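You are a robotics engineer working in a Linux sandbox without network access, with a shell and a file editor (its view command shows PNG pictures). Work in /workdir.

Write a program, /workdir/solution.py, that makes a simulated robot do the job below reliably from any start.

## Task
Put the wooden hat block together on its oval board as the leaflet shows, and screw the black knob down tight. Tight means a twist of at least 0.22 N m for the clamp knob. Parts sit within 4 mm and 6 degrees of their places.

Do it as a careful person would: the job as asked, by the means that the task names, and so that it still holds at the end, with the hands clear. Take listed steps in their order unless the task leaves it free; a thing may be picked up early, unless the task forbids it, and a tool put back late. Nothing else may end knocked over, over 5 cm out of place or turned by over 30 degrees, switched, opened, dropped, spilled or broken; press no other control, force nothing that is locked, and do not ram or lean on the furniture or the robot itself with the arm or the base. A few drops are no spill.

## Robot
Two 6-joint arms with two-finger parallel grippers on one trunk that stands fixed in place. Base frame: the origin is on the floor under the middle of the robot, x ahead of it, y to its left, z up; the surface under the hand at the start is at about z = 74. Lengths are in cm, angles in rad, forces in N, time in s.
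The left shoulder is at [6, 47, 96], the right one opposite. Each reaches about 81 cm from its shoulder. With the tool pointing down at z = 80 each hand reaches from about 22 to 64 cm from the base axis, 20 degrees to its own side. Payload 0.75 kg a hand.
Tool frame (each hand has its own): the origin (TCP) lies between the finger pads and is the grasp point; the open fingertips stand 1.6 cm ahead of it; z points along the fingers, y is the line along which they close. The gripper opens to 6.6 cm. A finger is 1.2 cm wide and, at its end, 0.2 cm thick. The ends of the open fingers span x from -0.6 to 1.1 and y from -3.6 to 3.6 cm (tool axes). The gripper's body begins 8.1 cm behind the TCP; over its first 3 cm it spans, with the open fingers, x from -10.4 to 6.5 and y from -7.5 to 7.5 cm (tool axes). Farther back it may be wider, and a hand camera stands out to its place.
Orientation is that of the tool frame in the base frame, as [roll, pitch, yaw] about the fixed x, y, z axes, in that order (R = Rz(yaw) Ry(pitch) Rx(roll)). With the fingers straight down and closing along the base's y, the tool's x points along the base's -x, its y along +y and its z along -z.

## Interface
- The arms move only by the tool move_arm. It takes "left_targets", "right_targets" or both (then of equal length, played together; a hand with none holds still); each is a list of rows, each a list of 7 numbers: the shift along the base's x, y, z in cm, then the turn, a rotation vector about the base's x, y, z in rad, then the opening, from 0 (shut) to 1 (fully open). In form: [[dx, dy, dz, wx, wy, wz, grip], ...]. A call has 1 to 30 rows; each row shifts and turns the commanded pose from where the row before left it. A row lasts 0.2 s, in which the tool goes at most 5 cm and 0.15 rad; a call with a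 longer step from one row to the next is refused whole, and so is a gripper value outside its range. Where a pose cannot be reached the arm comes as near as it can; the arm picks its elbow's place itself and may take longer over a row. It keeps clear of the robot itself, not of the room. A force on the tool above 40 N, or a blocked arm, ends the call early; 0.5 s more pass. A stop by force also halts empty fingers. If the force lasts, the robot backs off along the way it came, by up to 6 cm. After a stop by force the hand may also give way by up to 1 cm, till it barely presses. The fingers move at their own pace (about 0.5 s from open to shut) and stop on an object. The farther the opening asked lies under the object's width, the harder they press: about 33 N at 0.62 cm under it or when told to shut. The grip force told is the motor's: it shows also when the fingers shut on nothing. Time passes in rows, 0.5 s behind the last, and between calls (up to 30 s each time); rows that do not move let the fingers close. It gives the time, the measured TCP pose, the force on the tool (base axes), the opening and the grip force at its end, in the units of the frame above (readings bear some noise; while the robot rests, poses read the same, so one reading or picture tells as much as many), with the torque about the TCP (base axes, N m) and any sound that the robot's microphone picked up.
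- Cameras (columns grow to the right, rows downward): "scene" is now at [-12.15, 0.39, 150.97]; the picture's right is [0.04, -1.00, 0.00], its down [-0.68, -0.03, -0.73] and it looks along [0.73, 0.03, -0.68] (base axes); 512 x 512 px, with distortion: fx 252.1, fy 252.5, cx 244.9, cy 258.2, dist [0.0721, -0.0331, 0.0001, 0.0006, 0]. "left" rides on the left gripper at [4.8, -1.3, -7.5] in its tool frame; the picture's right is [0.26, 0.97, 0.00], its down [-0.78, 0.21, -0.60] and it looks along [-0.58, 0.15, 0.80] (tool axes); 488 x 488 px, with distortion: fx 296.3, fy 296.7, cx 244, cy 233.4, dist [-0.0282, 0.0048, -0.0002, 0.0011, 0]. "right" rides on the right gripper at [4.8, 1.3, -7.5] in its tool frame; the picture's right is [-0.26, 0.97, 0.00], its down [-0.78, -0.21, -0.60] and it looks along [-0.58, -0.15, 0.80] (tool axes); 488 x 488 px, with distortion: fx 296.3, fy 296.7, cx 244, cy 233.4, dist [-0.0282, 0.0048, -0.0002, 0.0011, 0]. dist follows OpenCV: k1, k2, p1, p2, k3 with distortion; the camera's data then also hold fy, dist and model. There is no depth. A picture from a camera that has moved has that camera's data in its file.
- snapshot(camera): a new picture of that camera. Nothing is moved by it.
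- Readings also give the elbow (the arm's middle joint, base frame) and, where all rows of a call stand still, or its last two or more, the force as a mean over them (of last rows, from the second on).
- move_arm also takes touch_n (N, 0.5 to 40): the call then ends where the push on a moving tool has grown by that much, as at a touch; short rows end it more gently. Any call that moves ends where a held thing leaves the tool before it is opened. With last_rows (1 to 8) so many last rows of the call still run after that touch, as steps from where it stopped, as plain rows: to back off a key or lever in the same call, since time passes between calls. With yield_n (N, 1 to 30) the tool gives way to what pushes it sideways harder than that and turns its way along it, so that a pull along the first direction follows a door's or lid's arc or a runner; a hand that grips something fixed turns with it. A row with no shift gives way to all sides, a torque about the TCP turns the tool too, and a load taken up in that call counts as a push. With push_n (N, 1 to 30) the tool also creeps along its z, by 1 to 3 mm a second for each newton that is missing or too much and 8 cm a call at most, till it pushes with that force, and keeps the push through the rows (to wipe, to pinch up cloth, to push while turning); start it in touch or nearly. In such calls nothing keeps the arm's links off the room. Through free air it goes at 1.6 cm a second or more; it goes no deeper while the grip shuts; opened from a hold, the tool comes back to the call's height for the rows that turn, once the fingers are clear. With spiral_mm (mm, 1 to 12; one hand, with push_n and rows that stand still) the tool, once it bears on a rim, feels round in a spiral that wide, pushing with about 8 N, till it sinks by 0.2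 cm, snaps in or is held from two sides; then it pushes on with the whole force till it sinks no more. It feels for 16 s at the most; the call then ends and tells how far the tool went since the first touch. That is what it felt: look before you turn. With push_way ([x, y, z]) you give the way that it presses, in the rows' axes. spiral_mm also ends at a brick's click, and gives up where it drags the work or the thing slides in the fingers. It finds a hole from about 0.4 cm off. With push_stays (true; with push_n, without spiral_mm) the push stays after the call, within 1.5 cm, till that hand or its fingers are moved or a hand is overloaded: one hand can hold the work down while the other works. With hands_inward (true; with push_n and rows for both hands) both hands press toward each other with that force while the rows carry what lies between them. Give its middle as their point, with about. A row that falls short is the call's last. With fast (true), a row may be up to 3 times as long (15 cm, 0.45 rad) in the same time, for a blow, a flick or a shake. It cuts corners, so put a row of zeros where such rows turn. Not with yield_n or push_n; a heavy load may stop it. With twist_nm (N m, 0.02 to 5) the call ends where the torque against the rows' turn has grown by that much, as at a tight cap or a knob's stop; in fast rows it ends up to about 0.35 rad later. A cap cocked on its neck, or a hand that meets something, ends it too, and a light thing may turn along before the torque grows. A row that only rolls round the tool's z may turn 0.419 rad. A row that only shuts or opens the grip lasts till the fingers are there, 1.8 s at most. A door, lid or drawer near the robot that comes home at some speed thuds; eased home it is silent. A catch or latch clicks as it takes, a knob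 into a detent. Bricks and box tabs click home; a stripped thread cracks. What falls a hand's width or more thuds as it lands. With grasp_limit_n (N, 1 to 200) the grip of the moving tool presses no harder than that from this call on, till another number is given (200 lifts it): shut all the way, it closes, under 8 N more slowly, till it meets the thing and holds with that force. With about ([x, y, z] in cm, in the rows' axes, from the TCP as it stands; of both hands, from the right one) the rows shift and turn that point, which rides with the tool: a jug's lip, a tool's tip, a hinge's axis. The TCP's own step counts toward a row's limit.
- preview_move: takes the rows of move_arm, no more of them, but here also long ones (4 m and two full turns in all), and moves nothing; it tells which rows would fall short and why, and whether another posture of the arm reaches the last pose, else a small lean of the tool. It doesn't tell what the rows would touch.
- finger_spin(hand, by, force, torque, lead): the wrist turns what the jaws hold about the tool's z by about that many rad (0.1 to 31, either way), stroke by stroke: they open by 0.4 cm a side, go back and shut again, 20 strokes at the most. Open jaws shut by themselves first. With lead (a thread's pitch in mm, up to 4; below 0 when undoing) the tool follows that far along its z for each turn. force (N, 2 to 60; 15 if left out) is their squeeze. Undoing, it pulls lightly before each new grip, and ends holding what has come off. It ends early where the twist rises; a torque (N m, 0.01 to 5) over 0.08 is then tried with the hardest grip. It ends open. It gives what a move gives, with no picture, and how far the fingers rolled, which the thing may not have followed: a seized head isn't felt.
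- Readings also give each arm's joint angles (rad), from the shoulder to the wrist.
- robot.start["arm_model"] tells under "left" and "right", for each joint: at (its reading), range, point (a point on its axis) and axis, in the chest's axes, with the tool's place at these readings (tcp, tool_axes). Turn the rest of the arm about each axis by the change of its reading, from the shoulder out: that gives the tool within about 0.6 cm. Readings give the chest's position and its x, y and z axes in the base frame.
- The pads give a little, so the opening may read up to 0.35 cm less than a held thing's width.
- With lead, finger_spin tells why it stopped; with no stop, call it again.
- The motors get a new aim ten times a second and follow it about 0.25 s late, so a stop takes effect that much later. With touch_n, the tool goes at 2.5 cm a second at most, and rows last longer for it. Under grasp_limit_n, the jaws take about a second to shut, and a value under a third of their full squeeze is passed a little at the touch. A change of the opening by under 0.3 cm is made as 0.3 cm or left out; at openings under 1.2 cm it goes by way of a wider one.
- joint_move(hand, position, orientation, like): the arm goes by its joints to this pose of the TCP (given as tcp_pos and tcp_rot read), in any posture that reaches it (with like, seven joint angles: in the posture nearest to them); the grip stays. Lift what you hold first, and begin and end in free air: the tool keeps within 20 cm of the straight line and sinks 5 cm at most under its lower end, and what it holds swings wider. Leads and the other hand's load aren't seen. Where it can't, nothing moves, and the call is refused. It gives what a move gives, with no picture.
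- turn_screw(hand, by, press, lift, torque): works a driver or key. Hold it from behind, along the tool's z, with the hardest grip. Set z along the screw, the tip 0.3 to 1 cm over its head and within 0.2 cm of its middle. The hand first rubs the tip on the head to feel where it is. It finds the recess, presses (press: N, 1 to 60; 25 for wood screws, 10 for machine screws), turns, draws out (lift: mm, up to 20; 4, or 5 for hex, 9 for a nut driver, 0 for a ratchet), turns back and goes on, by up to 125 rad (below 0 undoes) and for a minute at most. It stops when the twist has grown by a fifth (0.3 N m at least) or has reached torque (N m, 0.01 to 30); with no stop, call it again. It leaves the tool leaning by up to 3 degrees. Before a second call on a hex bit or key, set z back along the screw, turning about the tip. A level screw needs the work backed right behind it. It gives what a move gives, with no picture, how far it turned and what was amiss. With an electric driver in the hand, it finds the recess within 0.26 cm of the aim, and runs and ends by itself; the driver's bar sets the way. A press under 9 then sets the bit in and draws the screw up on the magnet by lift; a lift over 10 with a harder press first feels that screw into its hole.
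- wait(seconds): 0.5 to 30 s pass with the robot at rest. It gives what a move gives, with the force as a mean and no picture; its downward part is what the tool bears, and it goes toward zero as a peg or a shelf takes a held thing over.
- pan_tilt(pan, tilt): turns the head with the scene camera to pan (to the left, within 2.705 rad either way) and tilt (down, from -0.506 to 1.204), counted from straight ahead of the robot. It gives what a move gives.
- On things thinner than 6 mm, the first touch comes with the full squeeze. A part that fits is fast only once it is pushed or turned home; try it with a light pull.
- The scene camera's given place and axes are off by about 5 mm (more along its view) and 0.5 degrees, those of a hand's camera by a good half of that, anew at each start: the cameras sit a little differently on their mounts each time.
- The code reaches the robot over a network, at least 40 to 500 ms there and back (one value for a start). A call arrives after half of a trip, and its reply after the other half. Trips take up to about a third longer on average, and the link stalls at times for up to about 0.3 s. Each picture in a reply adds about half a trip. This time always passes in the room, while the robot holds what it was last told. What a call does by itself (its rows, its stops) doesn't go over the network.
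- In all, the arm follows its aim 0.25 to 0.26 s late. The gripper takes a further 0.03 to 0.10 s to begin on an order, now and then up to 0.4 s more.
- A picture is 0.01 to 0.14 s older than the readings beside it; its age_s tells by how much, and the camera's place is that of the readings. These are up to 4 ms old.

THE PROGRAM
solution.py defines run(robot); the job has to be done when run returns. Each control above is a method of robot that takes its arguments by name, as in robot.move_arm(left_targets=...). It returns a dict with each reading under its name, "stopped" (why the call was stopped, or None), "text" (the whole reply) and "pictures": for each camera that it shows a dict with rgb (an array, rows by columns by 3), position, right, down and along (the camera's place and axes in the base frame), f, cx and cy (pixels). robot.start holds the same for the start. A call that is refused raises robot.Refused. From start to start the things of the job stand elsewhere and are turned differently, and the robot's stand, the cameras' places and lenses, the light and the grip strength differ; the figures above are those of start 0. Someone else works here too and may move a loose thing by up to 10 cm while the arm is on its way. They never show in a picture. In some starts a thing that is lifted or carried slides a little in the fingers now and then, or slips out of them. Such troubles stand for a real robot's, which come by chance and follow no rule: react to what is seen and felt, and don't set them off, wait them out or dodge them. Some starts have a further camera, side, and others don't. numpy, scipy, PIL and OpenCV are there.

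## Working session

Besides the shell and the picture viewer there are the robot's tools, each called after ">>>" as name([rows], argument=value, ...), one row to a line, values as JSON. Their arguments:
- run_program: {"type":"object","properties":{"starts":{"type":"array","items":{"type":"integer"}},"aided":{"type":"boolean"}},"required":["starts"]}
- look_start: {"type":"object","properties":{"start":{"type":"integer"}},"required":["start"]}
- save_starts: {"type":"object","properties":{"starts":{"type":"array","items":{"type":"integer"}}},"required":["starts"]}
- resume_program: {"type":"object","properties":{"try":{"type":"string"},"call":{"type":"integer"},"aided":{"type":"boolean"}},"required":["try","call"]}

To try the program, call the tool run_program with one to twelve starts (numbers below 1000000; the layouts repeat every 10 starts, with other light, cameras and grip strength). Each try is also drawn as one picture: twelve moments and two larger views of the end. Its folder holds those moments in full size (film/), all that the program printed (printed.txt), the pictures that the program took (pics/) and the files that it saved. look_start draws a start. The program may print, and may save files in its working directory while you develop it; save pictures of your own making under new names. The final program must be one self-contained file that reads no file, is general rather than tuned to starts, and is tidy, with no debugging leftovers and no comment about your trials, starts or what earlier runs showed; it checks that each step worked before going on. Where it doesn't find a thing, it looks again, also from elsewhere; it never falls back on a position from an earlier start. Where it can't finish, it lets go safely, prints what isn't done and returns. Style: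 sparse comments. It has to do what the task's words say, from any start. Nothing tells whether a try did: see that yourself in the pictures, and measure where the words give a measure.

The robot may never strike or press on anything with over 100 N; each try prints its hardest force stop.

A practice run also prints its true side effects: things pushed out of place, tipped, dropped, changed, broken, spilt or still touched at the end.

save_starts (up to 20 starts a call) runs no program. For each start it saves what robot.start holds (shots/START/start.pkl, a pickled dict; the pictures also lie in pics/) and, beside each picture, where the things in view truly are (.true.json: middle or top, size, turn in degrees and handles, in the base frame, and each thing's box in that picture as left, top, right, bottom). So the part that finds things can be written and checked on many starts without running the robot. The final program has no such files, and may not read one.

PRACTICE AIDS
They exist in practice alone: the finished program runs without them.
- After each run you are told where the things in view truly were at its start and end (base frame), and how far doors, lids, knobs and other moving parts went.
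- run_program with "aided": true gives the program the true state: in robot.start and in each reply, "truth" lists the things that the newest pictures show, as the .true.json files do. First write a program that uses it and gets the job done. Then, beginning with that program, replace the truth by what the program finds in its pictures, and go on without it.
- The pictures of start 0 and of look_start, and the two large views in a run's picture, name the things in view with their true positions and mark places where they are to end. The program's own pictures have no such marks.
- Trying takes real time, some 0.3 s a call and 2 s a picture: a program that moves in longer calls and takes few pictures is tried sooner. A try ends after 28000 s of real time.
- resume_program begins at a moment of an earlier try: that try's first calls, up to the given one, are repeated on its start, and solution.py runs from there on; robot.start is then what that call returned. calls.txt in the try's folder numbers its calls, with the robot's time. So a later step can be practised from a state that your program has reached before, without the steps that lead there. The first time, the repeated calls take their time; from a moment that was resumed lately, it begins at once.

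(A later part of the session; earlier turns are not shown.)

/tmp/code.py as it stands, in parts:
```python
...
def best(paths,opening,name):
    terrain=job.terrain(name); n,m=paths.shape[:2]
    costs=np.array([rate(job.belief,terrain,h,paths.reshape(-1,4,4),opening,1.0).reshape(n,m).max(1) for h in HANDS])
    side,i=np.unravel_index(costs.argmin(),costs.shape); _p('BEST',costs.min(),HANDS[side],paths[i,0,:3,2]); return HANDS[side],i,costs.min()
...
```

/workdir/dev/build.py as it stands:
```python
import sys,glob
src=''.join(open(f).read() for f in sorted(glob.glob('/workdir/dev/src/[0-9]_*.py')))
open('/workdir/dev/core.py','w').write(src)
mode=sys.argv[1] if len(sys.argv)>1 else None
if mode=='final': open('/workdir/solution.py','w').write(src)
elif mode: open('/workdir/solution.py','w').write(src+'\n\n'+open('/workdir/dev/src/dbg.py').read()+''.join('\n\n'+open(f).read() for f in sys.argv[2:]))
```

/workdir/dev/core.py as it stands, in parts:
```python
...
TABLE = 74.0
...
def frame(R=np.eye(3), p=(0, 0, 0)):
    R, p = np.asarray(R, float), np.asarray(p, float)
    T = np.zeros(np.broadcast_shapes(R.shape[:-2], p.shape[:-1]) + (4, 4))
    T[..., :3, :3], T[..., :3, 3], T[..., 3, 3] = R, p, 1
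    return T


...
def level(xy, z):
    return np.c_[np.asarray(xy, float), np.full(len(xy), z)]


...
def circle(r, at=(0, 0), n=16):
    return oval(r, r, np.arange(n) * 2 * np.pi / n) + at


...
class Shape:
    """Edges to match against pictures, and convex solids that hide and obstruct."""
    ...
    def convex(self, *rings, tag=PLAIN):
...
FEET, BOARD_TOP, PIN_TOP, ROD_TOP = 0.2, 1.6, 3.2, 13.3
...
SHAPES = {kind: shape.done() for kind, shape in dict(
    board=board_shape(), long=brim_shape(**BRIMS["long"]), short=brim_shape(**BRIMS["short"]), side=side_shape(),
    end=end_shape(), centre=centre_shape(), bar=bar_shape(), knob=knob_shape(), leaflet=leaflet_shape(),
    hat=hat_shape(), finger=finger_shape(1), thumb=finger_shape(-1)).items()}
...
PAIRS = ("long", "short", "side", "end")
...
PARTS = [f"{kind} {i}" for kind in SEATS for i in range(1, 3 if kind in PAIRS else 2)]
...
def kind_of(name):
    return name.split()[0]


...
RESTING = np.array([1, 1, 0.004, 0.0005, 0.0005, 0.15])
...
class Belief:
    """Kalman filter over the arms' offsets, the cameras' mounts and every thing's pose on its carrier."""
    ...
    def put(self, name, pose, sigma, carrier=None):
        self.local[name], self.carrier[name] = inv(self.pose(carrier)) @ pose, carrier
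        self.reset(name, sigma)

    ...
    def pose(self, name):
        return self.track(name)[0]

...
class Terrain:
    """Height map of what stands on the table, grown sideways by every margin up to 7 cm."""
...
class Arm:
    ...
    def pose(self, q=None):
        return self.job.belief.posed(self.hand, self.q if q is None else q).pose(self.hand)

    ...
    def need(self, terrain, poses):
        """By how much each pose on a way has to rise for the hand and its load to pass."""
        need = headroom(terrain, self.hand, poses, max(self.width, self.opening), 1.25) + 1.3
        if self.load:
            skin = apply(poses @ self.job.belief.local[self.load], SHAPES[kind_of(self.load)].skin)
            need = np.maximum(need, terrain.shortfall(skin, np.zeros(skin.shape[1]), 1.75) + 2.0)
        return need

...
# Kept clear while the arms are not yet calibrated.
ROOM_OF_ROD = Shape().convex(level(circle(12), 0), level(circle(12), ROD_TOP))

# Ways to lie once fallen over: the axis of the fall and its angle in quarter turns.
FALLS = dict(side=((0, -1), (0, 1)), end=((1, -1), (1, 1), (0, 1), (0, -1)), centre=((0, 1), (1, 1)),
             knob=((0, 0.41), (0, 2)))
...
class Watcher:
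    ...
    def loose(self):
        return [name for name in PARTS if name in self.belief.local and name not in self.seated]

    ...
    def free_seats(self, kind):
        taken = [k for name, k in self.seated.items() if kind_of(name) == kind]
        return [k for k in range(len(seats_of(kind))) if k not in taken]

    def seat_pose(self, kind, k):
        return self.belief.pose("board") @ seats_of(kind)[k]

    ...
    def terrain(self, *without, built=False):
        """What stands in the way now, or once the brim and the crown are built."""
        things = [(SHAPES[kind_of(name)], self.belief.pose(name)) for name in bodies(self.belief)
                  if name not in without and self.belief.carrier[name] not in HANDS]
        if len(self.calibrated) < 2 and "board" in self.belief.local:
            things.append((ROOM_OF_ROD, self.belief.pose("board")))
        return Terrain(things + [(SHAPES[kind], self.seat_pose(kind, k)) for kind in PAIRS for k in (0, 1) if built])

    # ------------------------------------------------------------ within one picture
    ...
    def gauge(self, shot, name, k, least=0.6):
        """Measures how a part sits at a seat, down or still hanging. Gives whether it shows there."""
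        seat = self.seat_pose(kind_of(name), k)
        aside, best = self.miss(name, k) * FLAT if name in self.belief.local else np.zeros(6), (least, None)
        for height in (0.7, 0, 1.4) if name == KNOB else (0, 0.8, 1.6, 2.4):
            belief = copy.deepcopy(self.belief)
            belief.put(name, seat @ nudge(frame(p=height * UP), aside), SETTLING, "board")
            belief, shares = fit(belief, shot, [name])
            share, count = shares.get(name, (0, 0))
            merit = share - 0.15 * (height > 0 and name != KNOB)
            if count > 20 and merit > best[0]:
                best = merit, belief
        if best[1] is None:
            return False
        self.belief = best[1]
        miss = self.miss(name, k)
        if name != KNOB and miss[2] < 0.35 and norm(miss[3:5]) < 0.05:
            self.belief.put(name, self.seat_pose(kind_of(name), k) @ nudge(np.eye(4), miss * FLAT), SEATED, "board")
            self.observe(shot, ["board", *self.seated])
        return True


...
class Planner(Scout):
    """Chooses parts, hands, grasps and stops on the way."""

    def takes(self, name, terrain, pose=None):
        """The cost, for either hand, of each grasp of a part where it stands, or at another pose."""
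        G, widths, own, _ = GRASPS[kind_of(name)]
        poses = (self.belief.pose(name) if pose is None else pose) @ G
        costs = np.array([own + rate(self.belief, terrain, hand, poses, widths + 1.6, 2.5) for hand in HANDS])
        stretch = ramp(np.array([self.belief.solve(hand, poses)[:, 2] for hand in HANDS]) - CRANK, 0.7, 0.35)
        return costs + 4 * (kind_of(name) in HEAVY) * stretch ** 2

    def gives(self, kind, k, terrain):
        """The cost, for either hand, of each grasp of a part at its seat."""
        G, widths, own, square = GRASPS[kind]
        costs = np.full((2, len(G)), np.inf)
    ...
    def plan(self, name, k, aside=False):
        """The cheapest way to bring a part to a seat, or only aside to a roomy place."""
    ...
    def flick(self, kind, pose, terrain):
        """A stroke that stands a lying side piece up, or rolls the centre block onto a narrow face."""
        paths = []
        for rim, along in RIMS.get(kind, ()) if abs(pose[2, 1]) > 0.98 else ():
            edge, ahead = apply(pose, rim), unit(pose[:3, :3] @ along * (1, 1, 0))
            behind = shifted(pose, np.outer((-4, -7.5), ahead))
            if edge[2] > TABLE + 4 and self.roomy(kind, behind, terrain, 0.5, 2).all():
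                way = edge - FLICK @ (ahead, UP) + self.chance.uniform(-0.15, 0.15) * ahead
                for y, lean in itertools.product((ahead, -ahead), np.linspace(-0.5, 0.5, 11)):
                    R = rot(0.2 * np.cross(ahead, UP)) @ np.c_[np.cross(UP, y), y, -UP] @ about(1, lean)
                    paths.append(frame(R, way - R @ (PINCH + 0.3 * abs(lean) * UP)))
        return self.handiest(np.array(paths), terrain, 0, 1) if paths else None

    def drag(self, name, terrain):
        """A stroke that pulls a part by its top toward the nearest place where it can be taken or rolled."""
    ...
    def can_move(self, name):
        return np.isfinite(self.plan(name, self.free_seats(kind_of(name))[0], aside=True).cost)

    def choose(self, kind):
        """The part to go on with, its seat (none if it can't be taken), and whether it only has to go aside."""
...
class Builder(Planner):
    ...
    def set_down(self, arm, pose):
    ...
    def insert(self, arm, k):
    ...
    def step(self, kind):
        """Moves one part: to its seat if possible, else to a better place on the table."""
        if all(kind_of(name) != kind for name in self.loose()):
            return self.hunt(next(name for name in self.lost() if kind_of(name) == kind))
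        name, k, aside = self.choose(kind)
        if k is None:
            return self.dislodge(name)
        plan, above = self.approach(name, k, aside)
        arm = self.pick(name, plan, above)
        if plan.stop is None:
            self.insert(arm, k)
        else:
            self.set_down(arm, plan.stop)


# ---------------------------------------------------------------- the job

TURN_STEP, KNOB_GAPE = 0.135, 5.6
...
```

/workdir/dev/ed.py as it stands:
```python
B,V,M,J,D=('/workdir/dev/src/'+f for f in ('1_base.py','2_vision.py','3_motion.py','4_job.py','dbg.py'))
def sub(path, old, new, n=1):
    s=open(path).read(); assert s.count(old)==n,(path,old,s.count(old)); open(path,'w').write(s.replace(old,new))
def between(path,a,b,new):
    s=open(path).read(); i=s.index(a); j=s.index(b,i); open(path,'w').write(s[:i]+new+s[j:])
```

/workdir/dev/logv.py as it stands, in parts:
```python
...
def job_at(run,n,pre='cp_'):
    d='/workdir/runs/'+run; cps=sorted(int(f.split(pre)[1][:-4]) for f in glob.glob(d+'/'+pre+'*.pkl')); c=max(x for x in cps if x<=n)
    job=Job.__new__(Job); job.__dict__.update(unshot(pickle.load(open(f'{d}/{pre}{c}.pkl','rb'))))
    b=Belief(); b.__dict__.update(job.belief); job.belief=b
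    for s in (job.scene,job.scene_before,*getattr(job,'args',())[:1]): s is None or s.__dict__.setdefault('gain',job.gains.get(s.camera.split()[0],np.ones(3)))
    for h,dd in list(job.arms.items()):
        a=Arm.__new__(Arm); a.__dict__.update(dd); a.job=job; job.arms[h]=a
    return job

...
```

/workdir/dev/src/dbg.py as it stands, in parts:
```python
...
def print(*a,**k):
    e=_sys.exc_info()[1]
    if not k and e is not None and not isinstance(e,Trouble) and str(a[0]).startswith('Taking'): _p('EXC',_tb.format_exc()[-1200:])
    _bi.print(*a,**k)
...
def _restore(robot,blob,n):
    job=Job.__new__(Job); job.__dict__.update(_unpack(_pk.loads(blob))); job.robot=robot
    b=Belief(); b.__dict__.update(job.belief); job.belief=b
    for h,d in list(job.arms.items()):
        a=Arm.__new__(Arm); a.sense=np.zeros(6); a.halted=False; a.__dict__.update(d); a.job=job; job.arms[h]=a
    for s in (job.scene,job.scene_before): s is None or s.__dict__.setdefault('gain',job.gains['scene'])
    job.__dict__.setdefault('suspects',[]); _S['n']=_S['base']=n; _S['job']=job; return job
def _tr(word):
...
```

```bash
cd /workdir/dev; sed -n 173,330p src/2_vision.py; grep -H "GAUGE centre" /workdir/runs/0[2-5]*/log.txt | awk '{for(i=1;i<=NF;i++) if($i ~ /^T\(/){ if ($(i+2)+0>0.25) print }}' | cut -c15-150 | head -20
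```

```text
def hidden(eye, P, shape, grow):
    """Which points a shape hides from an eye, all given in the shape's frame."""
    rays = P - eye
    out = np.zeros(len(P), bool)
    for planes, _, mid, radius in shape.solids:
        t = np.clip(rays @ (mid - eye) / np.sum(rays * rays, 1), 0, 1)
        near = np.nonzero(~out & (norm(eye + rays * t[:, None] - mid) < radius + grow + 0.1))[0]
        if len(near):
            rate = rays[near] @ planes[:, :3].T
            t = (grow - planes[:, :3] @ eye - planes[:, 3]) / np.where(np.abs(rate) < 1e-9, 1e-9, rate)
            out[near] = np.where(rate <= -1e-9, t, 0).max(1).clip(0) < np.where(rate > -1e-9, t, 1).min(1).clip(max=1)
    return out


def outline(shape, eye, spacing):
    """Points along a shape's visible edges: place, direction, way outward, whether on the rim, and tag."""
    view = eye - shape.A
    front1, front2 = np.sum(view * shape.n1, 1) > 0, np.sum(view * shape.n2, 1) > 0
    k = np.nonzero((front1 != front2) | (shape.crease & front1))[0]
    A, B = shape.A[k], shape.B[k]
    length = norm(np.cross(unit(A - eye), unit(B - eye))) * np.where(shape.tag[k] == PLAIN, 1, 1.5)
    total = np.r_[0, np.cumsum(length)]
    at = np.arange(spacing / 2, total[-1], spacing)
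    i = np.searchsorted(total, at) - 1
    P, tangent, k = A[i] + (B - A)[i] * ((at - total[i]) / length[i])[:, None], unit(B - A)[i], k[i]
    out = unit(np.cross(tangent, P - eye))
    out *= np.where(np.sum(out * (shape.n1[k] + shape.n2[k]), 1) < 0, -1, 1)[:, None]
    seen = ~hidden(eye, P, shape, -0.04)
    return P[seen], tangent[seen], out[seen], (front1 != front2)[k][seen], shape.tag[k][seen]


def contour(shot, shape, T, others):
    """The edges that a picture should show of a shape at the pose T in the camera's frame."""
    eye = inv(T)[:3, 3]
    P, tangent, out, rim, tag = outline(shape, eye, min(4.0 / shot.f[0], 0.6 / norm(eye)))
    P, tangent, out = apply(T, P), tangent @ T[:3, :3].T, out @ T[:3, :3].T
    uv = shot.pixels(P)
    keep = shot.inside(uv, 4) & (P[:, 2] > 1.5)
    for other, pose, grow in others:
        back = inv(pose)
        keep[keep] = ~hidden(back[:3, 3], apply(back, P[keep]), other, grow)
    P, uv, tangent, out = P[keep], uv[keep], tangent[keep], out[keep]
    motion = np.stack([shot.pixels(P + 1e-3 * e) - uv for e in np.eye(3)], -1) * 1e3
    normal = unit(np.einsum("nij,nj->ni", motion, tangent))[:, ::-1] * (1, -1)
    normal *= np.where(np.einsum("ni,nij,nj->n", normal, motion, out) < 0, -1, 1)[:, None]
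    return dict(P=P, uv=uv, normal=normal, slope=np.einsum("ni,nij->nj", normal, motion), rim=rim[keep], tag=tag[keep])


def weights(c):
    return np.where(c["tag"] == STEEL, 0.3, np.where(c["rim"] | (c["tag"] == HOLE), 1, 0.4))


def edges_near(shot, c, kind, reach):
    """Per contour point the offsets of the likeliest picture edges along its normal, and their merit."""
    d = np.arange(-reach - 4, reach + 5, dtype=np.float32)
    line = c["uv"][:, None] + d[None, :, None] * c["normal"][:, None]
    along = c["normal"][:, ::-1] * (1, -1) * np.where(c["tag"] == PLAIN, 1.2, 0.6)[:, None]
    profile = sum(sample(shot.image, line + s * along[:, None]) for s in range(-2, 3)) / 5
    step = profile[:, 2:] - profile[:, :-2]
    base = cv2.blur(profile, (7, 1))[:, 1:-1] + 6
    light = np.sum(step * unit(base), 2)
    power = np.sqrt(light ** 2 + 9 * np.maximum(np.sum(step * step, 2) - light ** 2, 0))
    mid, before, after = power[:, 3:-3], power[:, 2:-4], power[:, 4:-2]
    sharp = np.maximum(mid - 0.7 * np.minimum(power[:, :-6], power[:, 6:]), 0) / (norm(base[:, 3:-3]) + 60)
    merit = ((mid > before) & (mid >= after)) * sharp ** 2 / (sharp ** 2 + 0.06 ** 2)
    if kind in ("finger", "thumb"):
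        merit *= likeness(profile[:, 2:-6], "knob") * (1 - 0.9 * likeness(profile[:, 6:-2], "knob"))
    elif kind not in ("knob", "leaflet"):
        inner = np.log(profile[:, 2:-6] + 8)
        merit *= np.where(c["tag"][:, None] == PLAIN, 0.05 + 0.95 * ramp(inner[..., 0] - inner[..., 1], -0.2, -0.08), 1)
    offsets = d[4:-4] + np.clip(0.5 * (before - after) / np.minimum(before - 2 * mid + after, -1e-6), -0.5, 0.5)
    best = np.argsort(-merit, axis=1)[:, :5]
    return np.take_along_axis(offsets, best, 1), np.take_along_axis(merit, best, 1)


def match(offsets, merit, at, sigma):
    """Soft choice among the edges near the expected offset: aim and trust per point."""
    w = merit * np.exp(-0.5 * ((offsets - at[:, None]) / sigma[:, None]) ** 2)
    return (w * w * offsets).sum(1) / ((w * w).sum(1) + 1e-12), w.sum(1) / (w.sum(1) + 0.25)


def bodies(belief):
    return [name for name in belief.local if kind_of(name) in SHAPES]


def occluders(poses, name, fitted):
    return [(SHAPES[kind_of(other)], pose, -0.03 if other == "board" else 0.12 if other in fitted else 0.25)
            for other, pose in poses.items() if other != name]


def prospect(belief, shot, names):
    """How well a picture through this lens would pin these things down sideways, from 0 to 1."""
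    C = belief.pose(shot.camera)
    poses = {name: inv(C) @ belief.pose(name) for name in bodies(belief)}
    contours = [contour(shot, SHAPES[kind_of(name)], poses[name], occluders(poses, name, names)) for name in names]
    S = unit(np.vstack([c["slope"] for c in contours]) @ C[:2, :3].T)
    return min(np.linalg.eigvalsh(S.T @ S)[0] / 15, 1) * min(max(weights(c).sum() for c in contours) / 45, 1)


def in_view(belief, shot, name):
    """The share of a thing that lies in a picture with nothing before it."""
    C, P = belief.pose(shot.camera), apply(belief.pose(name), SHAPES[kind_of(name)].skin)
    free = shot.inside(shot.pixels(apply(inv(C), P)), 4)
    for other in set(bodies(belief)) - {name, "board"}:
        back = inv(belief.pose(other))
        free &= ~hidden(apply(back, C[:3, 3]), apply(back, P), SHAPES[kind_of(other)], 0)
    return free.mean()


def fit(belief, shot, names, widest=10.0):
    """Fits the things' edges to a picture. Gives the new belief and, per thing, (share of edges found, count)."""
    belief = copy.deepcopy(belief)
    n = len(belief.P)
    P = np.pad(belief.P, (0, 6 * len(names)))
    P[n:, n:] = np.diag(np.tile([0.012] * 3 + [0.001] * 3, len(names)) ** 2)
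    prior, total = np.linalg.inv(P), np.zeros(len(P))
    for scales in ((1, 0.7, 0.5, 0.35), (0.3, 0.2, 0.12), (0.06, 0, 0)):
        C, by_camera = belief.track(shot.camera)
        poses = {name: inv(C) @ belief.pose(name) for name in bodies(belief)}
        rows, found, owners, contours = [], [], [], {}
        for i, name in enumerate(names):
            own = slice(n + 6 * i, n + 6 * i + 6)
            T, by_body = belief.track(name)
            c = contour(shot, SHAPES[kind_of(name)], inv(C) @ nudge(T, total[own]), occluders(poses, name, names))
            if kind_of(name) in ("finger", "thumb"):
                c = {key: v[c["rim"] & (apply(inv(poses[name]), c["P"])[:, 2] > -3.3)] for key, v in c.items()}
            if len(c["uv"]) < 6:
                continue
            S, W = c["slope"] @ C[:3, :3].T, apply(C, c["P"])
            J = np.zeros((len(S), len(P)))
            J[:, own] = np.c_[S, np.cross(W - T[:3, 3], S)]
            J[:, :n] = J[:, own] @ by_body - np.c_[S, np.cross(W - C[:3, 3], S)] @ by_camera
            spread = np.minimum(np.sqrt(np.sum(J @ P * J, 1)), widest)
            found.append(np.c_[(*edges_near(shot, c, kind_of(name), int(5 + 2.5 * scales[0] * spread.max())), spread)])
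            rows.append(J)
            owners += [name] * len(J)
            contours[name] = c
        if not rows:
            return belief, {}
        J, found, x = np.vstack(rows), np.vstack(found), np.zeros(len(P))
        for scale in scales:
            sigma = np.hypot(1.0, scale * found[:, 10])
            aim, trust = match(found[:, :5], found[:, 5:10], J @ x, sigma)
            weighted = J.T * (0.4 * trust / sigma ** 2)
            information = weighted @ J + prior
            x = np.linalg.solve(information, weighted @ aim - prior @ total)
        belief.shift(x)
        total += x
    belief.P = np.linalg.inv(information)[:n, :n]
    belief.P = (belief.P + belief.P.T) / 2
    trust = match(found[:, :5], found[:, 5:10], J @ x, np.full(len(J), 0.8))[1]
    shares = {}
    for name, c in contours.items():
        found = ramp(trust[np.array(owners) == name], 0.2, 0.6)
        shares[name] = (np.average(found, weights=weights(c)), weights(c).sum())
    return belief, shares
```

```bash
cd /workdir/dev; cat > /tmp/e1.py <<'E'
import sys; sys.path.insert(0,'/workdir/dev')
from ed import *
sub(J,"if count > 20 and merit > best[0]:",'if count > (5 if kind_of(name) == "centre" else 20) and merit > best[0]:')
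sub(J,'''level(circle(12), ROD_TOP))
''','''level(circle(12), ROD_TOP))
# Kept free round a fallen part when others are put aside.
ELBOW_ROOM = Shape().convex(level(circle(17), TABLE), level(circle(17), TABLE + 0.3))
''')
sub(J,'''        """What stands in the way now, or once the brim and the crown are built."""
''','''        """What stands in the way now, or with the room that the building will need."""
''')
sub(J,'''        return Terrain(things + [(SHAPES[kind], self.seat_pose(kind, k)) for kind in PAIRS for k in (0, 1) if built])
''','''        if built:
            things += [(SHAPES[kind], self.seat_pose(kind, k)) for kind in PAIRS for k in (0, 1)]
            things += [(ELBOW_ROOM, frame(p=self.belief.pose(name)[:3, 3] * (1, 1, 0)))
                       for name in self.dropped.intersection(self.loose()).difference(without)]
        return Terrain(things)
''')
sub(J,'''        return np.isfinite(self.plan(name, self.free_seats(kind_of(name))[0], aside=True).cost)
''','''        seat = self.free_seats(kind_of(name))[0]
        return self.shunted[name] < 3 and np.isfinite(self.plan(name, seat, aside=True).cost)
''')
sub(J,'''    """Chooses parts, hands, grasps and stops on the way."""
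''','''    """Chooses parts, hands, grasps and stops on the way."""

    def __init__(self, robot):
        super().__init__(robot)
        self.shunted = collections.Counter()
''')
sub(J,'''            self.set_down(arm, plan.stop)


# ---''','''            self.set_down(arm, plan.stop)
            self.shunted[name] += aside


# ---''')
sub(J,"self.chance.uniform(-0.15, 0.15) * ahead","self.chance.uniform(-0.2, 0.3) * ahead")
sub(D,"job.__dict__.setdefault('suspects',[]);","job.__dict__.setdefault('suspects',[]); job.__dict__.setdefault('shunted',collections.Counter());")
sub('/workdir/dev/logv.py',"    b=Belief(); b.__dict__.update(job.belief); job.belief=b\n","    b=Belief(); b.__dict__.update(job.belief); job.belief=b; job.__dict__.setdefault('shunted',collections.Counter())\n")
E
python /tmp/e1.py; python build.py; cat > /tmp/o3.py <<'E'
import sys; sys.path.insert(0,'/workdir/dev')
from logv import *
for a in sys.argv[1:]:
    run,n=a.split(':'); job=job_at(run,int(n)); kind=next(kind_of(x) for x in PARTS if x not in job.seated)
    for _ in range(5):
        name,k,aside=job.choose(kind); print(a,name,k,aside)
        if not aside: print('  flick',bool(job.flick(kind,job.belief.pose(name),job.terrain(name))),'drag',bool(job.drag(name,job.terrain(name)))); break
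        p=job.plan(name,k,True); print('  stop',p.stop[:2,3].round(1)); job.belief.put(name,p.stop,RESTING); job.shunted[name]+=1
E
python /tmp/o3.py 031_start0:287 031_start16:323 031_start17:350 036_start26:242; (OMP_NUM_THREADS=1 timeout 500 python mock.py 0 1 2 3 4 > /tmp/m1.txt 2>&1 & OMP_NUM_THREADS=1 timeout 500 python mock.py 5 6 7 8 9 > /tmp/m2.txt 2>&1; wait); cat /tmp/m[12].txt | cut -c1-220
```

```text
031_start0:287 end 1 0 True
  stop [40.7 31.3]
031_start0:287 end 1 0 True
  stop [28.9 25.3]
031_start0:287 side 1 None False
  flick False drag True
031_start16:323 bar 1 0 True
  stop [52.4 58.1]
031_start16:323 side 1 None False
  flick True drag True
031_start17:350 side 1 None False
  flick False drag True
036_start26:242 end 2 None False
  flick False drag True
0 robot 700s looks 129 cpu 27s OK ['short 2(41 -19)>(38 -13)', 'side 2(52 -21)>(41 -10)', 'end 2(62 -12)>(38 -7)', 'centre 1(41 -42)>(32 -4)', 'l/41']
1 robot 560s looks 114 cpu 22s OK ['end 1(64 10)>(44 22)', 'r/17']
2 robot 610s looks 114 cpu 18s OK ['end 2(71 -26)>(58 -19)', 'l/41']
3 robot 653s looks 124 cpu 25s OK ['side 1(63 35)>(61 40)', 'end 1(70 21)>(44 25)', 'centre 1(54 -43)>(32 -10)', 'l/17']
4 robot 545s looks 114 cpu 22s OK ['end 1(58 19)>(52 19)', 'r/17']
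5 robot 641s looks 129 cpu 30s OK ['end 2(69 6)>(41 -19)', 'side 2(60 -19)>(32 -4)', 'end 1(66 34)>(49 28)', 'centre 1(61 -36)>(32 -7)', 'l/18']
6 robot 540s looks 109 cpu 13s OK ['l/41']
7 robot 605s looks 119 cpu 17s OK ['short 1(40 25)>(35 13)', 'side 1(59 32)>(32 13)', 'r/17']
8 robot 636s looks 119 cpu 23s OK ['short 2(51 -8)>(35 -4)', 'centre 1(45 -28)>(32 -4)', 'l/41']
9 robot 695s looks 129 cpu 28s OK ['long 2(36 -21)>(35 -10)', 'side 2(68 -27)>(35 -7)', 'end 2(65 -5)>(35 1)', 'centre 1(49 -9)>(35 -1)', 'l/41']
```

```bash
cd /workdir/dev; awk 'length>120 {print FILENAME":"FNR": "$0}' src/[0-9]*.py; python -m pyflakes core.py 2>&1 | head; python - <<'E'
import ast,re,collections
s=open('/workdir/dev/core.py').read(); t=ast.parse(s); words=collections.Counter(re.findall(r'\w+',s))
for n in ast.walk(t):
    if isinstance(n,(ast.FunctionDef,ast.ClassDef)) and words[n.name]<2: print('unused',n.name)
    if isinstance(n,ast.Name) and isinstance(n.ctx,ast.Store) and words[n.id]<2: print('unused var',n.id)
for f in ast.walk(t):
    if isinstance(f,ast.FunctionDef):
        loads={n.id for n in ast.walk(f) if isinstance(n,ast.Name) and isinstance(n.ctx,ast.Load)}
        for n in ast.walk(f):
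            if isinstance(n,ast.Name) and isinstance(n.ctx,ast.Store) and n.id not in loads and n.id!='_': print('unused local',f.name,n.id)
        for a in f.args.args:
            if a.arg not in loads and a.arg!='self': print('unused arg',f.name,a.arg)
E
sed -n 1,172p src/2_vision.py
```

```text
src/2_vision.py:167:         return np.maximum(ramp(green, 0.2, 0.13) * ramp(g, 4.95, 4.65), ramp(g, 4.35, 4.1)) * ramp(np.abs(r - b), 0.28, 0.18)
src/2_vision.py:343:     """Likeness to a kind with the log colours. Other known things mask it out, or weigh it by fresh if that is given."""
src/2_vision.py:369:     score = inner[..., 0] * (0.25 + 0.75 * np.where(outer[..., 0] < 0, 0.7, contrast)) * (0.5 + 0.5 * deep[..., 0].clip(0))
src/2_vision.py:408:         apart = (norm(poses[:, :3, 3] - best[-1][:3, 3]) > shift) | (norm(poses[:, :3, :3] - best[-1][:3, :3]).max(1) > turn)
src/2_vision.py:416:     _, first, which = np.unique(np.round(unit(eyes - shape.core) / 0.14), axis=0, return_index=True, return_inverse=True)
src/2_vision.py:419:     return np.concatenate([resemblance(colours, shot.pixels(apply(poses[k], P[which.ravel()[k]])).reshape(len(k), 3, -1, 2))
src/3_motion.py:29:             grown.append(cv2.dilate(grown[-1], cv2.getStructuringElement((cv2.MORPH_RECT, cv2.MORPH_CROSS)[k % 2], (3, 3))))
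src/3_motion.py:326:     return [((x, y, z) + along * np.cross(UP, axis), about(2, skew) @ axis, width / np.cos(skew), 4 + 30 * skew ** 2, leans)
src/4_job.py:25:     fallen = [about(2, np.arange(24) * np.pi / 12) @ about(axis, quarters * np.pi / 2) for axis, quarters in FALLS.get(kind, ())]
src/4_job.py:112:         return kind_of(name) == "end" and "centre 1" not in self.seated and self.miss(name, self.seated[name])[0] < -0.22
src/4_job.py:174:         """Poses that a part may have come to rest in near a point, on the table or on other things, by these pictures."""
src/4_job.py:277:         found = [belief for merit, belief in self.trials(shot, name, self.landings(name, [self.scene, shot], at, 16, 30), FREE * 4)
src/4_job.py:278:                  if merit > 1.52 and terrain.sunk(apply(belief.pose(name), 0.85 * shape.skin + 0.15 * shape.core)) < 0.3]
src/4_job.py:287:         elif pose[2, 2] > (0.985 if self.roomy(kind_of(name), pose, terrain, 0, 0) else 0.997) and pose[2, 3] < TABLE + 0.8:
src/4_job.py:388:             if self.belief.carrier[name] is None and name not in self.dropped and in_view(self.belief, shot, name) > 0.5:
src/4_job.py:460:         """Looks for a lost part with the hands' cameras: where the head's camera suggests, in its seats, and all round."""
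src/4_job.py:532:         down = np.array([way.cost + rate(self.belief, terrain, way.hand, stops @ (G[way.grasp] if held is None else held),
src/4_job.py:747:             faces = [apply(back @ self.belief.pose(name), [(-5, 2.684, 5), (5, 2.684, 5)]) for name in ("side 1", "side 2")]
src/4_job.py:780:         ways = [(1.1, -0.45, 1), (-0.45, -0.45, 1), (-0.8, 0.35, 1), (-1.8, 0.1, 0)] if cant else [(1.1, 0, 0), (-1.2, 0, 0)]
src/4_job.py:910:         path = shifted(path, (apply(self.belief.pose(name) @ inv(before), apply(path[0], PINCH)) - apply(path[0], PINCH)))
python3.13: No module named pyflakes
unused local shift offsets
unused local shift offsets


# ---------------------------------------------------------------- what is believed about the room

RESTING = np.array([1, 1, 0.004, 0.0005, 0.0005, 0.15])
SLACK = np.array([0.06] * 3 + [0.003] * 3)


class Belief:
    """Kalman filter over the arms' offsets, the cameras' mounts and every thing's pose on its carrier."""

    def __init__(self):
        self.slot, self.local, self.carrier, self.joints, self.offsets = {}, {}, {}, {}, {}
        self.P = np.zeros((0, 0))

    def reset(self, name, sigma):
        if name not in self.slot:
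            self.slot[name] = len(self.P) + np.arange(len(sigma))
            self.P = np.pad(self.P, (0, len(sigma)))
        i = self.slot[name]
        self.P[i] = self.P[:, i] = 0
        self.P[i, i] = np.square(sigma)

    def add_arm(self, hand, q):
        """Offsets of the six joints and of the shoulder, and a slack that changes with each move."""
        self.joints[hand], self.offsets[hand] = q, np.zeros(15)
        self.reset(hand, np.r_[0.02, 0.015, 0.015, 0.05, 0.045, 0.05, 1.2, 1.2, 1.2, SLACK])
        self.measure(self.track(hand)[1][:3], np.zeros(3), [0.5] * 3)

    def moved(self, hand, q, loaded):
        keep = np.exp(-norm(q - self.joints[hand]) / 0.4)
        self.joints[hand] = q
        i = self.slot[hand][9:]
        self.offsets[hand][9:] *= keep
        self.P[i] *= keep
        self.P[:, i] *= keep
        self.P[i, i] += (1 - keep ** 2) * (SLACK * (2 if loaded else 1)) ** 2

    def put(self, name, pose, sigma, carrier=None):
        self.local[name], self.carrier[name] = inv(self.pose(carrier)) @ pose, carrier
        self.reset(name, sigma)

    def loosen(self, name, sigma):
        self.P[self.slot[name], self.slot[name]] += np.square(sigma)

    def spread(self, name):
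        return np.sqrt(self.P[self.slot[name], self.slot[name]])

    def forget(self, name):
        self.local.pop(name, None)
        self.carrier.pop(name, None)

    def track(self, name):
        """A pose in the base frame, and its motion per element of the state."""
        J = np.zeros((6, len(self.P)))
        if name is None:
            return np.eye(4), J
        i = self.slot[name]
        if name in HANDS:
            offsets = self.offsets[name]
            T, by_joint = forward(name, self.joints[name] + offsets[:6])
            J[:, i] = np.c_[by_joint, np.eye(6)[:, :3], np.eye(6)]
            return shifted(nudge(T, offsets[9:]), offsets[6:9]), J
        base, J = self.track(self.carrier[name])
        T = base @ self.local[name]
        J[:3] += np.cross(J[3:].T, T[:3, 3] - base[:3, 3]).T
        J[:3, i[:3]] = J[3:, i[3:]] = base[:3, :3]
        return T, J

    def pose(self, name):
        return self.track(name)[0]

    def posed(self, hand, q):
        """The belief as it would be with an arm at other joint readings."""
        belief = copy.copy(self)
        belief.joints = {**self.joints, hand: q}
        return belief

    def solve(self, hand, T):
        """The joint readings at which the tool truly has this pose."""
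        offsets = self.offsets[hand]
        return backward(hand, nudge(shifted(T, -offsets[6:9]), -offsets[9:])) - offsets[:6]

    def shift(self, x):
        for hand, offsets in self.offsets.items():
            offsets += x[self.slot[hand]]
        for name, T in self.local.items():
            self.local[name] = nudge(T, x[self.slot[name]])

    def measure(self, J, miss, sigma):
        gain = np.linalg.solve(J @ self.P @ J.T + np.diag(np.square(sigma)), J @ self.P).T
        self.shift(gain @ miss)
        self.P = self.P - gain @ J @ self.P

    def sighted(self, name, camera, seen):
        """Takes a thing's rough pose in a camera's frame into account, unless it is too far from where it was."""
        for sigma in (0.3, 0.1):
            (T, J), (C, by_camera) = self.track(name), self.track(camera)
            J = J - by_camera
            J[:3] -= np.cross(by_camera[3:].T, T[:3, 3] - C[:3, 3]).T
            miss = gap(C @ seen, T)
            if miss[:2] @ np.linalg.solve(J[:2] @ self.P @ J[:2].T + 0.4 ** 2 * np.eye(2), miss[:2]) > 16:
                raise Trouble(f"the {name} has been moved")
            self.measure(J, miss, sigma * np.array([1, 1, 1, 0.07, 0.07, 0.07]))


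# ---------------------------------------------------------------- pictures

class Shot:
    """A picture with its lens, balanced in colour by the green of the table."""

    def __init__(self, picture, camera, gains):
        self.camera = camera + " camera"
        self.f = np.array([picture["f"], picture.get("fy", picture["f"])])
        self.middle = np.array([picture["cx"], picture["cy"]])
        self.dist = np.asarray(picture.get("dist", np.zeros(5)), float)
        u, _, vt = np.linalg.svd(np.c_[picture["right"], picture["down"], picture["along"]])
        self.given = frame(u @ vt, picture["position"])
        image = cv2.GaussianBlur(np.asarray(picture["rgb"], np.float32), (0, 0), 0.6)
        self.size = np.array(image.shape[1::-1])
        r, g, b = np.log(image + 8).transpose(2, 0, 1)
        table = (g - r > 0.18) & (g - b > 0.06) & (g - b < 0.35) & (g > 4.2)
        if camera not in gains and table.sum() > 8000:
            gains[camera] = np.array([89, 125, 104]) / np.median(image[table], axis=0)
        self.gain = np.float32(gains.get(camera, np.ones(3)))
        self.image = image * self.gain

    def pixels(self, P):
        z = np.maximum(P[..., 2], 0.05)
        x, y = np.clip(P[..., 0] / z, -1.6, 1.6), np.clip(P[..., 1] / z, -1.6, 1.6)
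        k1, k2, p1, p2, k3 = self.dist
        r = np.minimum(x * x + y * y, 2.4)
        g = 1 + r * (k1 + r * (k2 + r * k3))
        u = x * g + 2 * p1 * x * y + p2 * (r + 2 * x * x)
        v = y * g + 2 * p2 * x * y + p1 * (r + 2 * y * y)
        return np.stack([u, v], -1) * self.f + self.middle

    def inside(self, uv, margin):
        return np.all((uv > margin) & (uv < self.size - 1 - margin), axis=-1)

    def silhouette(self, shape, T):
        mask = np.zeros(self.image.shape[:2], np.uint8)
        for _, V, _, _ in shape.solids:
            V = apply(T, V)
            if V[:, 2].max() > 1:
                cv2.fillConvexPoly(mask, cv2.convexHull(self.pixels(V).round().astype(np.int32)), 1)
        return mask


def sample(image, uv, outside=None):
    flat = np.float32(uv).reshape(-1, uv.shape[-2], 2)
    border = dict(borderMode=cv2.BORDER_REPLICATE) if outside is None else dict(borderValue=(outside,) * 4)
    return cv2.remap(image, flat, None, cv2.INTER_LINEAR, **border).reshape(uv.shape[:-1] + image.shape[2:])


def likeness(colours, kind):
    """How well colours suit a kind of thing, from 0 to 1."""
    r, g, b = np.moveaxis(np.log(colours + 8), -1, 0)
    green = g - (r + b) / 2
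    if kind == "table":
        return ramp(g - r, 0.05, 0.15) * ramp(g - b, 0.0, 0.06)
    if kind == "hat":
        return ramp(b - r, 0.2, 0.4)
    if kind == "leaflet":
        return ramp(r, 4.7, 5.0) * ramp(green, 0.14, 0.08) * ramp(r - b, 0.35, 0.2)
    if kind == "knob":
        return np.maximum(ramp(green, 0.2, 0.13) * ramp(g, 4.95, 4.65), ramp(g, 4.35, 4.1)) * ramp(np.abs(r - b), 0.28, 0.18)
    if kind == "bar":
        return ramp(r - g, -0.14, -0.04) * ramp(r - b, -0.04, 0.05) * ramp(g, 4.95, 4.6)
    return ramp(r - b, 0.1, 0.22) * ramp(r - g, -0.15, -0.07)
```

```bash
cd /workdir/dev; sed -n 331,430p src/2_vision.py
```

```text
def probes(shape, eye):
    """Points just inside, just outside and well inside a shape's rim, for an eye near this one."""
    key = (*np.round(unit(eye - shape.core) / 0.14), np.round(np.log(norm(eye - shape.core)) / 0.3))
    if key not in shape.outlines:
        P, _, out, rim, tag = outline(shape, eye, 0.25 / norm(eye))
        k = np.nonzero(rim & (tag == PLAIN))[0]
        k = k[np.linspace(0, len(k) - 1, 48).astype(int)]
        shape.outlines[key] = np.stack([P[k] + d * out[k] for d in (-0.55, 0.55, -1.3)])
    return shape.outlines[key]


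def colour_map(belief, shot, kind, skip, distance, fresh=None):
    """Likeness to a kind with the log colours. Other known things mask it out, or weigh it by fresh if that is given."""
    image = cv2.GaussianBlur(shot.image, (0, 0), max(0.4, 0.12 * shot.f[0] / distance))
    glare = 0.85 * (kind in (*PAIRS, "centre")) * ramp(image[..., 0] / shot.gain[0], 236, 250)
    like = cv2.GaussianBlur(np.maximum(likeness(image, kind), glare), (0, 0), max(0.4, 0.25 * shot.f[0] / distance))
    back, known, masked = inv(belief.pose(shot.camera)), np.zeros(like.shape, bool), np.zeros(like.shape, bool)
    for name in bodies(belief):
        if skip not in (name, belief.carrier[name]):
            area = shot.silhouette(SHAPES[kind_of(name)], back @ belief.pose(name)) > 0
            if fresh is not None and belief.carrier[name] not in HANDS:
                known |= area
            elif name not in ("board", "leaflet", "hat"):
                masked |= area
    like = np.where(masked, -1, like if fresh is None else like * np.where(known, fresh, 1))
    return np.dstack([like, np.log(image + 8)]).astype(np.float32)


def changes(shot, before):
    """How far each pixel differs from an earlier picture of the same view, from 0 to 1."""
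    change = cv2.GaussianBlur(np.log((shot.image + 8) / (before.image + 8)), (0, 0), 0.8)
    return ramp(norm(change - np.median(change, (0, 1))), 0.04, 0.2)


def resemblance(colours, uv):
    """How well probes (..., 3, 48, 2) find a thing's colour inside its rim and another outside."""
    inner, outer, deep = np.moveaxis(sample(colours, uv, -1), -3, 0)
    contrast = np.maximum(1 - outer[..., 0], 0.7 * ramp(norm(inner[..., 1:] - outer[..., 1:]), 0.1, 0.5))
    score = inner[..., 0] * (0.25 + 0.75 * np.where(outer[..., 0] < 0, 0.7, contrast)) * (0.5 + 0.5 * deep[..., 0].clip(0))
    return np.where(inner[..., 0] < 0, 0.4, score).mean(-1)


TURNS = dict(board=(np.pi, 16), long=(2 * np.pi, 48), short=(2 * np.pi, 40), side=(2 * np.pi, 40), end=(2 * np.pi, 20),
             centre=(np.pi, 12), bar=(np.pi, 18), knob=(np.pi, 1), leaflet=(2 * np.pi, 90), hat=(np.pi, 1))


def search(belief, shot, name, spots, count):
    """The likeliest poses of a thing that stands on the table at one of these spots, best first."""
    kind = kind_of(name)
    shape, C = SHAPES[kind], belief.pose(shot.camera)
    back, distance = inv(C), norm(np.r_[spots.mean(0), TABLE] - C[:3, 3])
    colours = colour_map(belief, shot, kind, name, distance)
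    span, steps = TURNS[kind]
    turned = frame(about(2, np.arange(steps) * span / steps), UP * (TABLE + FEET * (kind == "board")))
    like = sample(colours, shot.pixels(apply(back, level(spots, TABLE + shape.core[2])))[:, None], -1)[:, 0, 0]
    likely = spots[(like > 0.4) | (kind == "leaflet") | ((like < 0) & (distance < 50))]
    tiles = np.unique(np.floor(likely / min(12, 0.2 * distance)), axis=0, return_inverse=True)[1]
    scores, poses = [], []
    for tile in np.unique(tiles):
        here = likely[tiles.ravel() == tile]
        centred = shifted(turned, np.r_[here.mean(0), 0])
        P = np.array([apply(back @ T, probes(shape, apply(inv(T), C[:3, 3]))) for T in centred])
        uv = shot.pixels(P)
        motion = np.float32([shot.pixels(P + back[:3, k]) - shot.pixels(P - back[:3, k]) for k in (0, 1)]) / 2
        for part in np.array_split(here, len(here) // 100 + 1):
            score = resemblance(colours, np.float32(uv) + np.tensordot(np.float32(part - here.mean(0)), motion, 1))
            for i, k in zip(*np.nonzero(score > max(0.4, score.max() - 0.2))):
                scores.append(score[i, k])
                poses.append(shifted(turned[k], np.r_[part[i], 0]))
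    return distinct(np.array(poses), np.array(scores), count, 2.2, 0.6)


def distinct(poses, scores, count, shift, turn):
    """The best poses that differ by at least this shift or turn."""
    best = []
    while len(scores) and len(best) < count:
        best.append(poses[scores.argmax()])
        apart = (norm(poses[:, :3, 3] - best[-1][:3, 3]) > shift) | (norm(poses[:, :3, :3] - best[-1][:3, :3]).max(1) > turn)
        scores, poses = scores[apart], poses[apart]
    return best


def appearance(shot, colours, shape, poses):
    """The colour scores of a shape at many poses in the camera's frame."""
    eyes = -np.einsum("nij,ni->nj", poses[:, :3, :3], poses[:, :3, 3])
    _, first, which = np.unique(np.round(unit(eyes - shape.core) / 0.14), axis=0, return_index=True, return_inverse=True)
    P = np.array([probes(shape, eye).reshape(-1, 3) for eye in eyes[first]])
    batches = np.array_split(np.arange(len(poses)), len(poses) // 2000 + 1)
    return np.concatenate([resemblance(colours, shot.pixels(apply(poses[k], P[which.ravel()[k]])).reshape(len(k), 3, -1, 2))
                           for k in batches])


def looks_right(belief, shot, name):
    """The colour score of a thing at its believed pose."""
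    T = inv(belief.pose(shot.camera)) @ belief.pose(name)
    colours = colour_map(belief, shot, kind_of(name), name, norm(T[:3, 3]))
    return appearance(shot, colours, SHAPES[kind_of(name)], T[None])[0]
```

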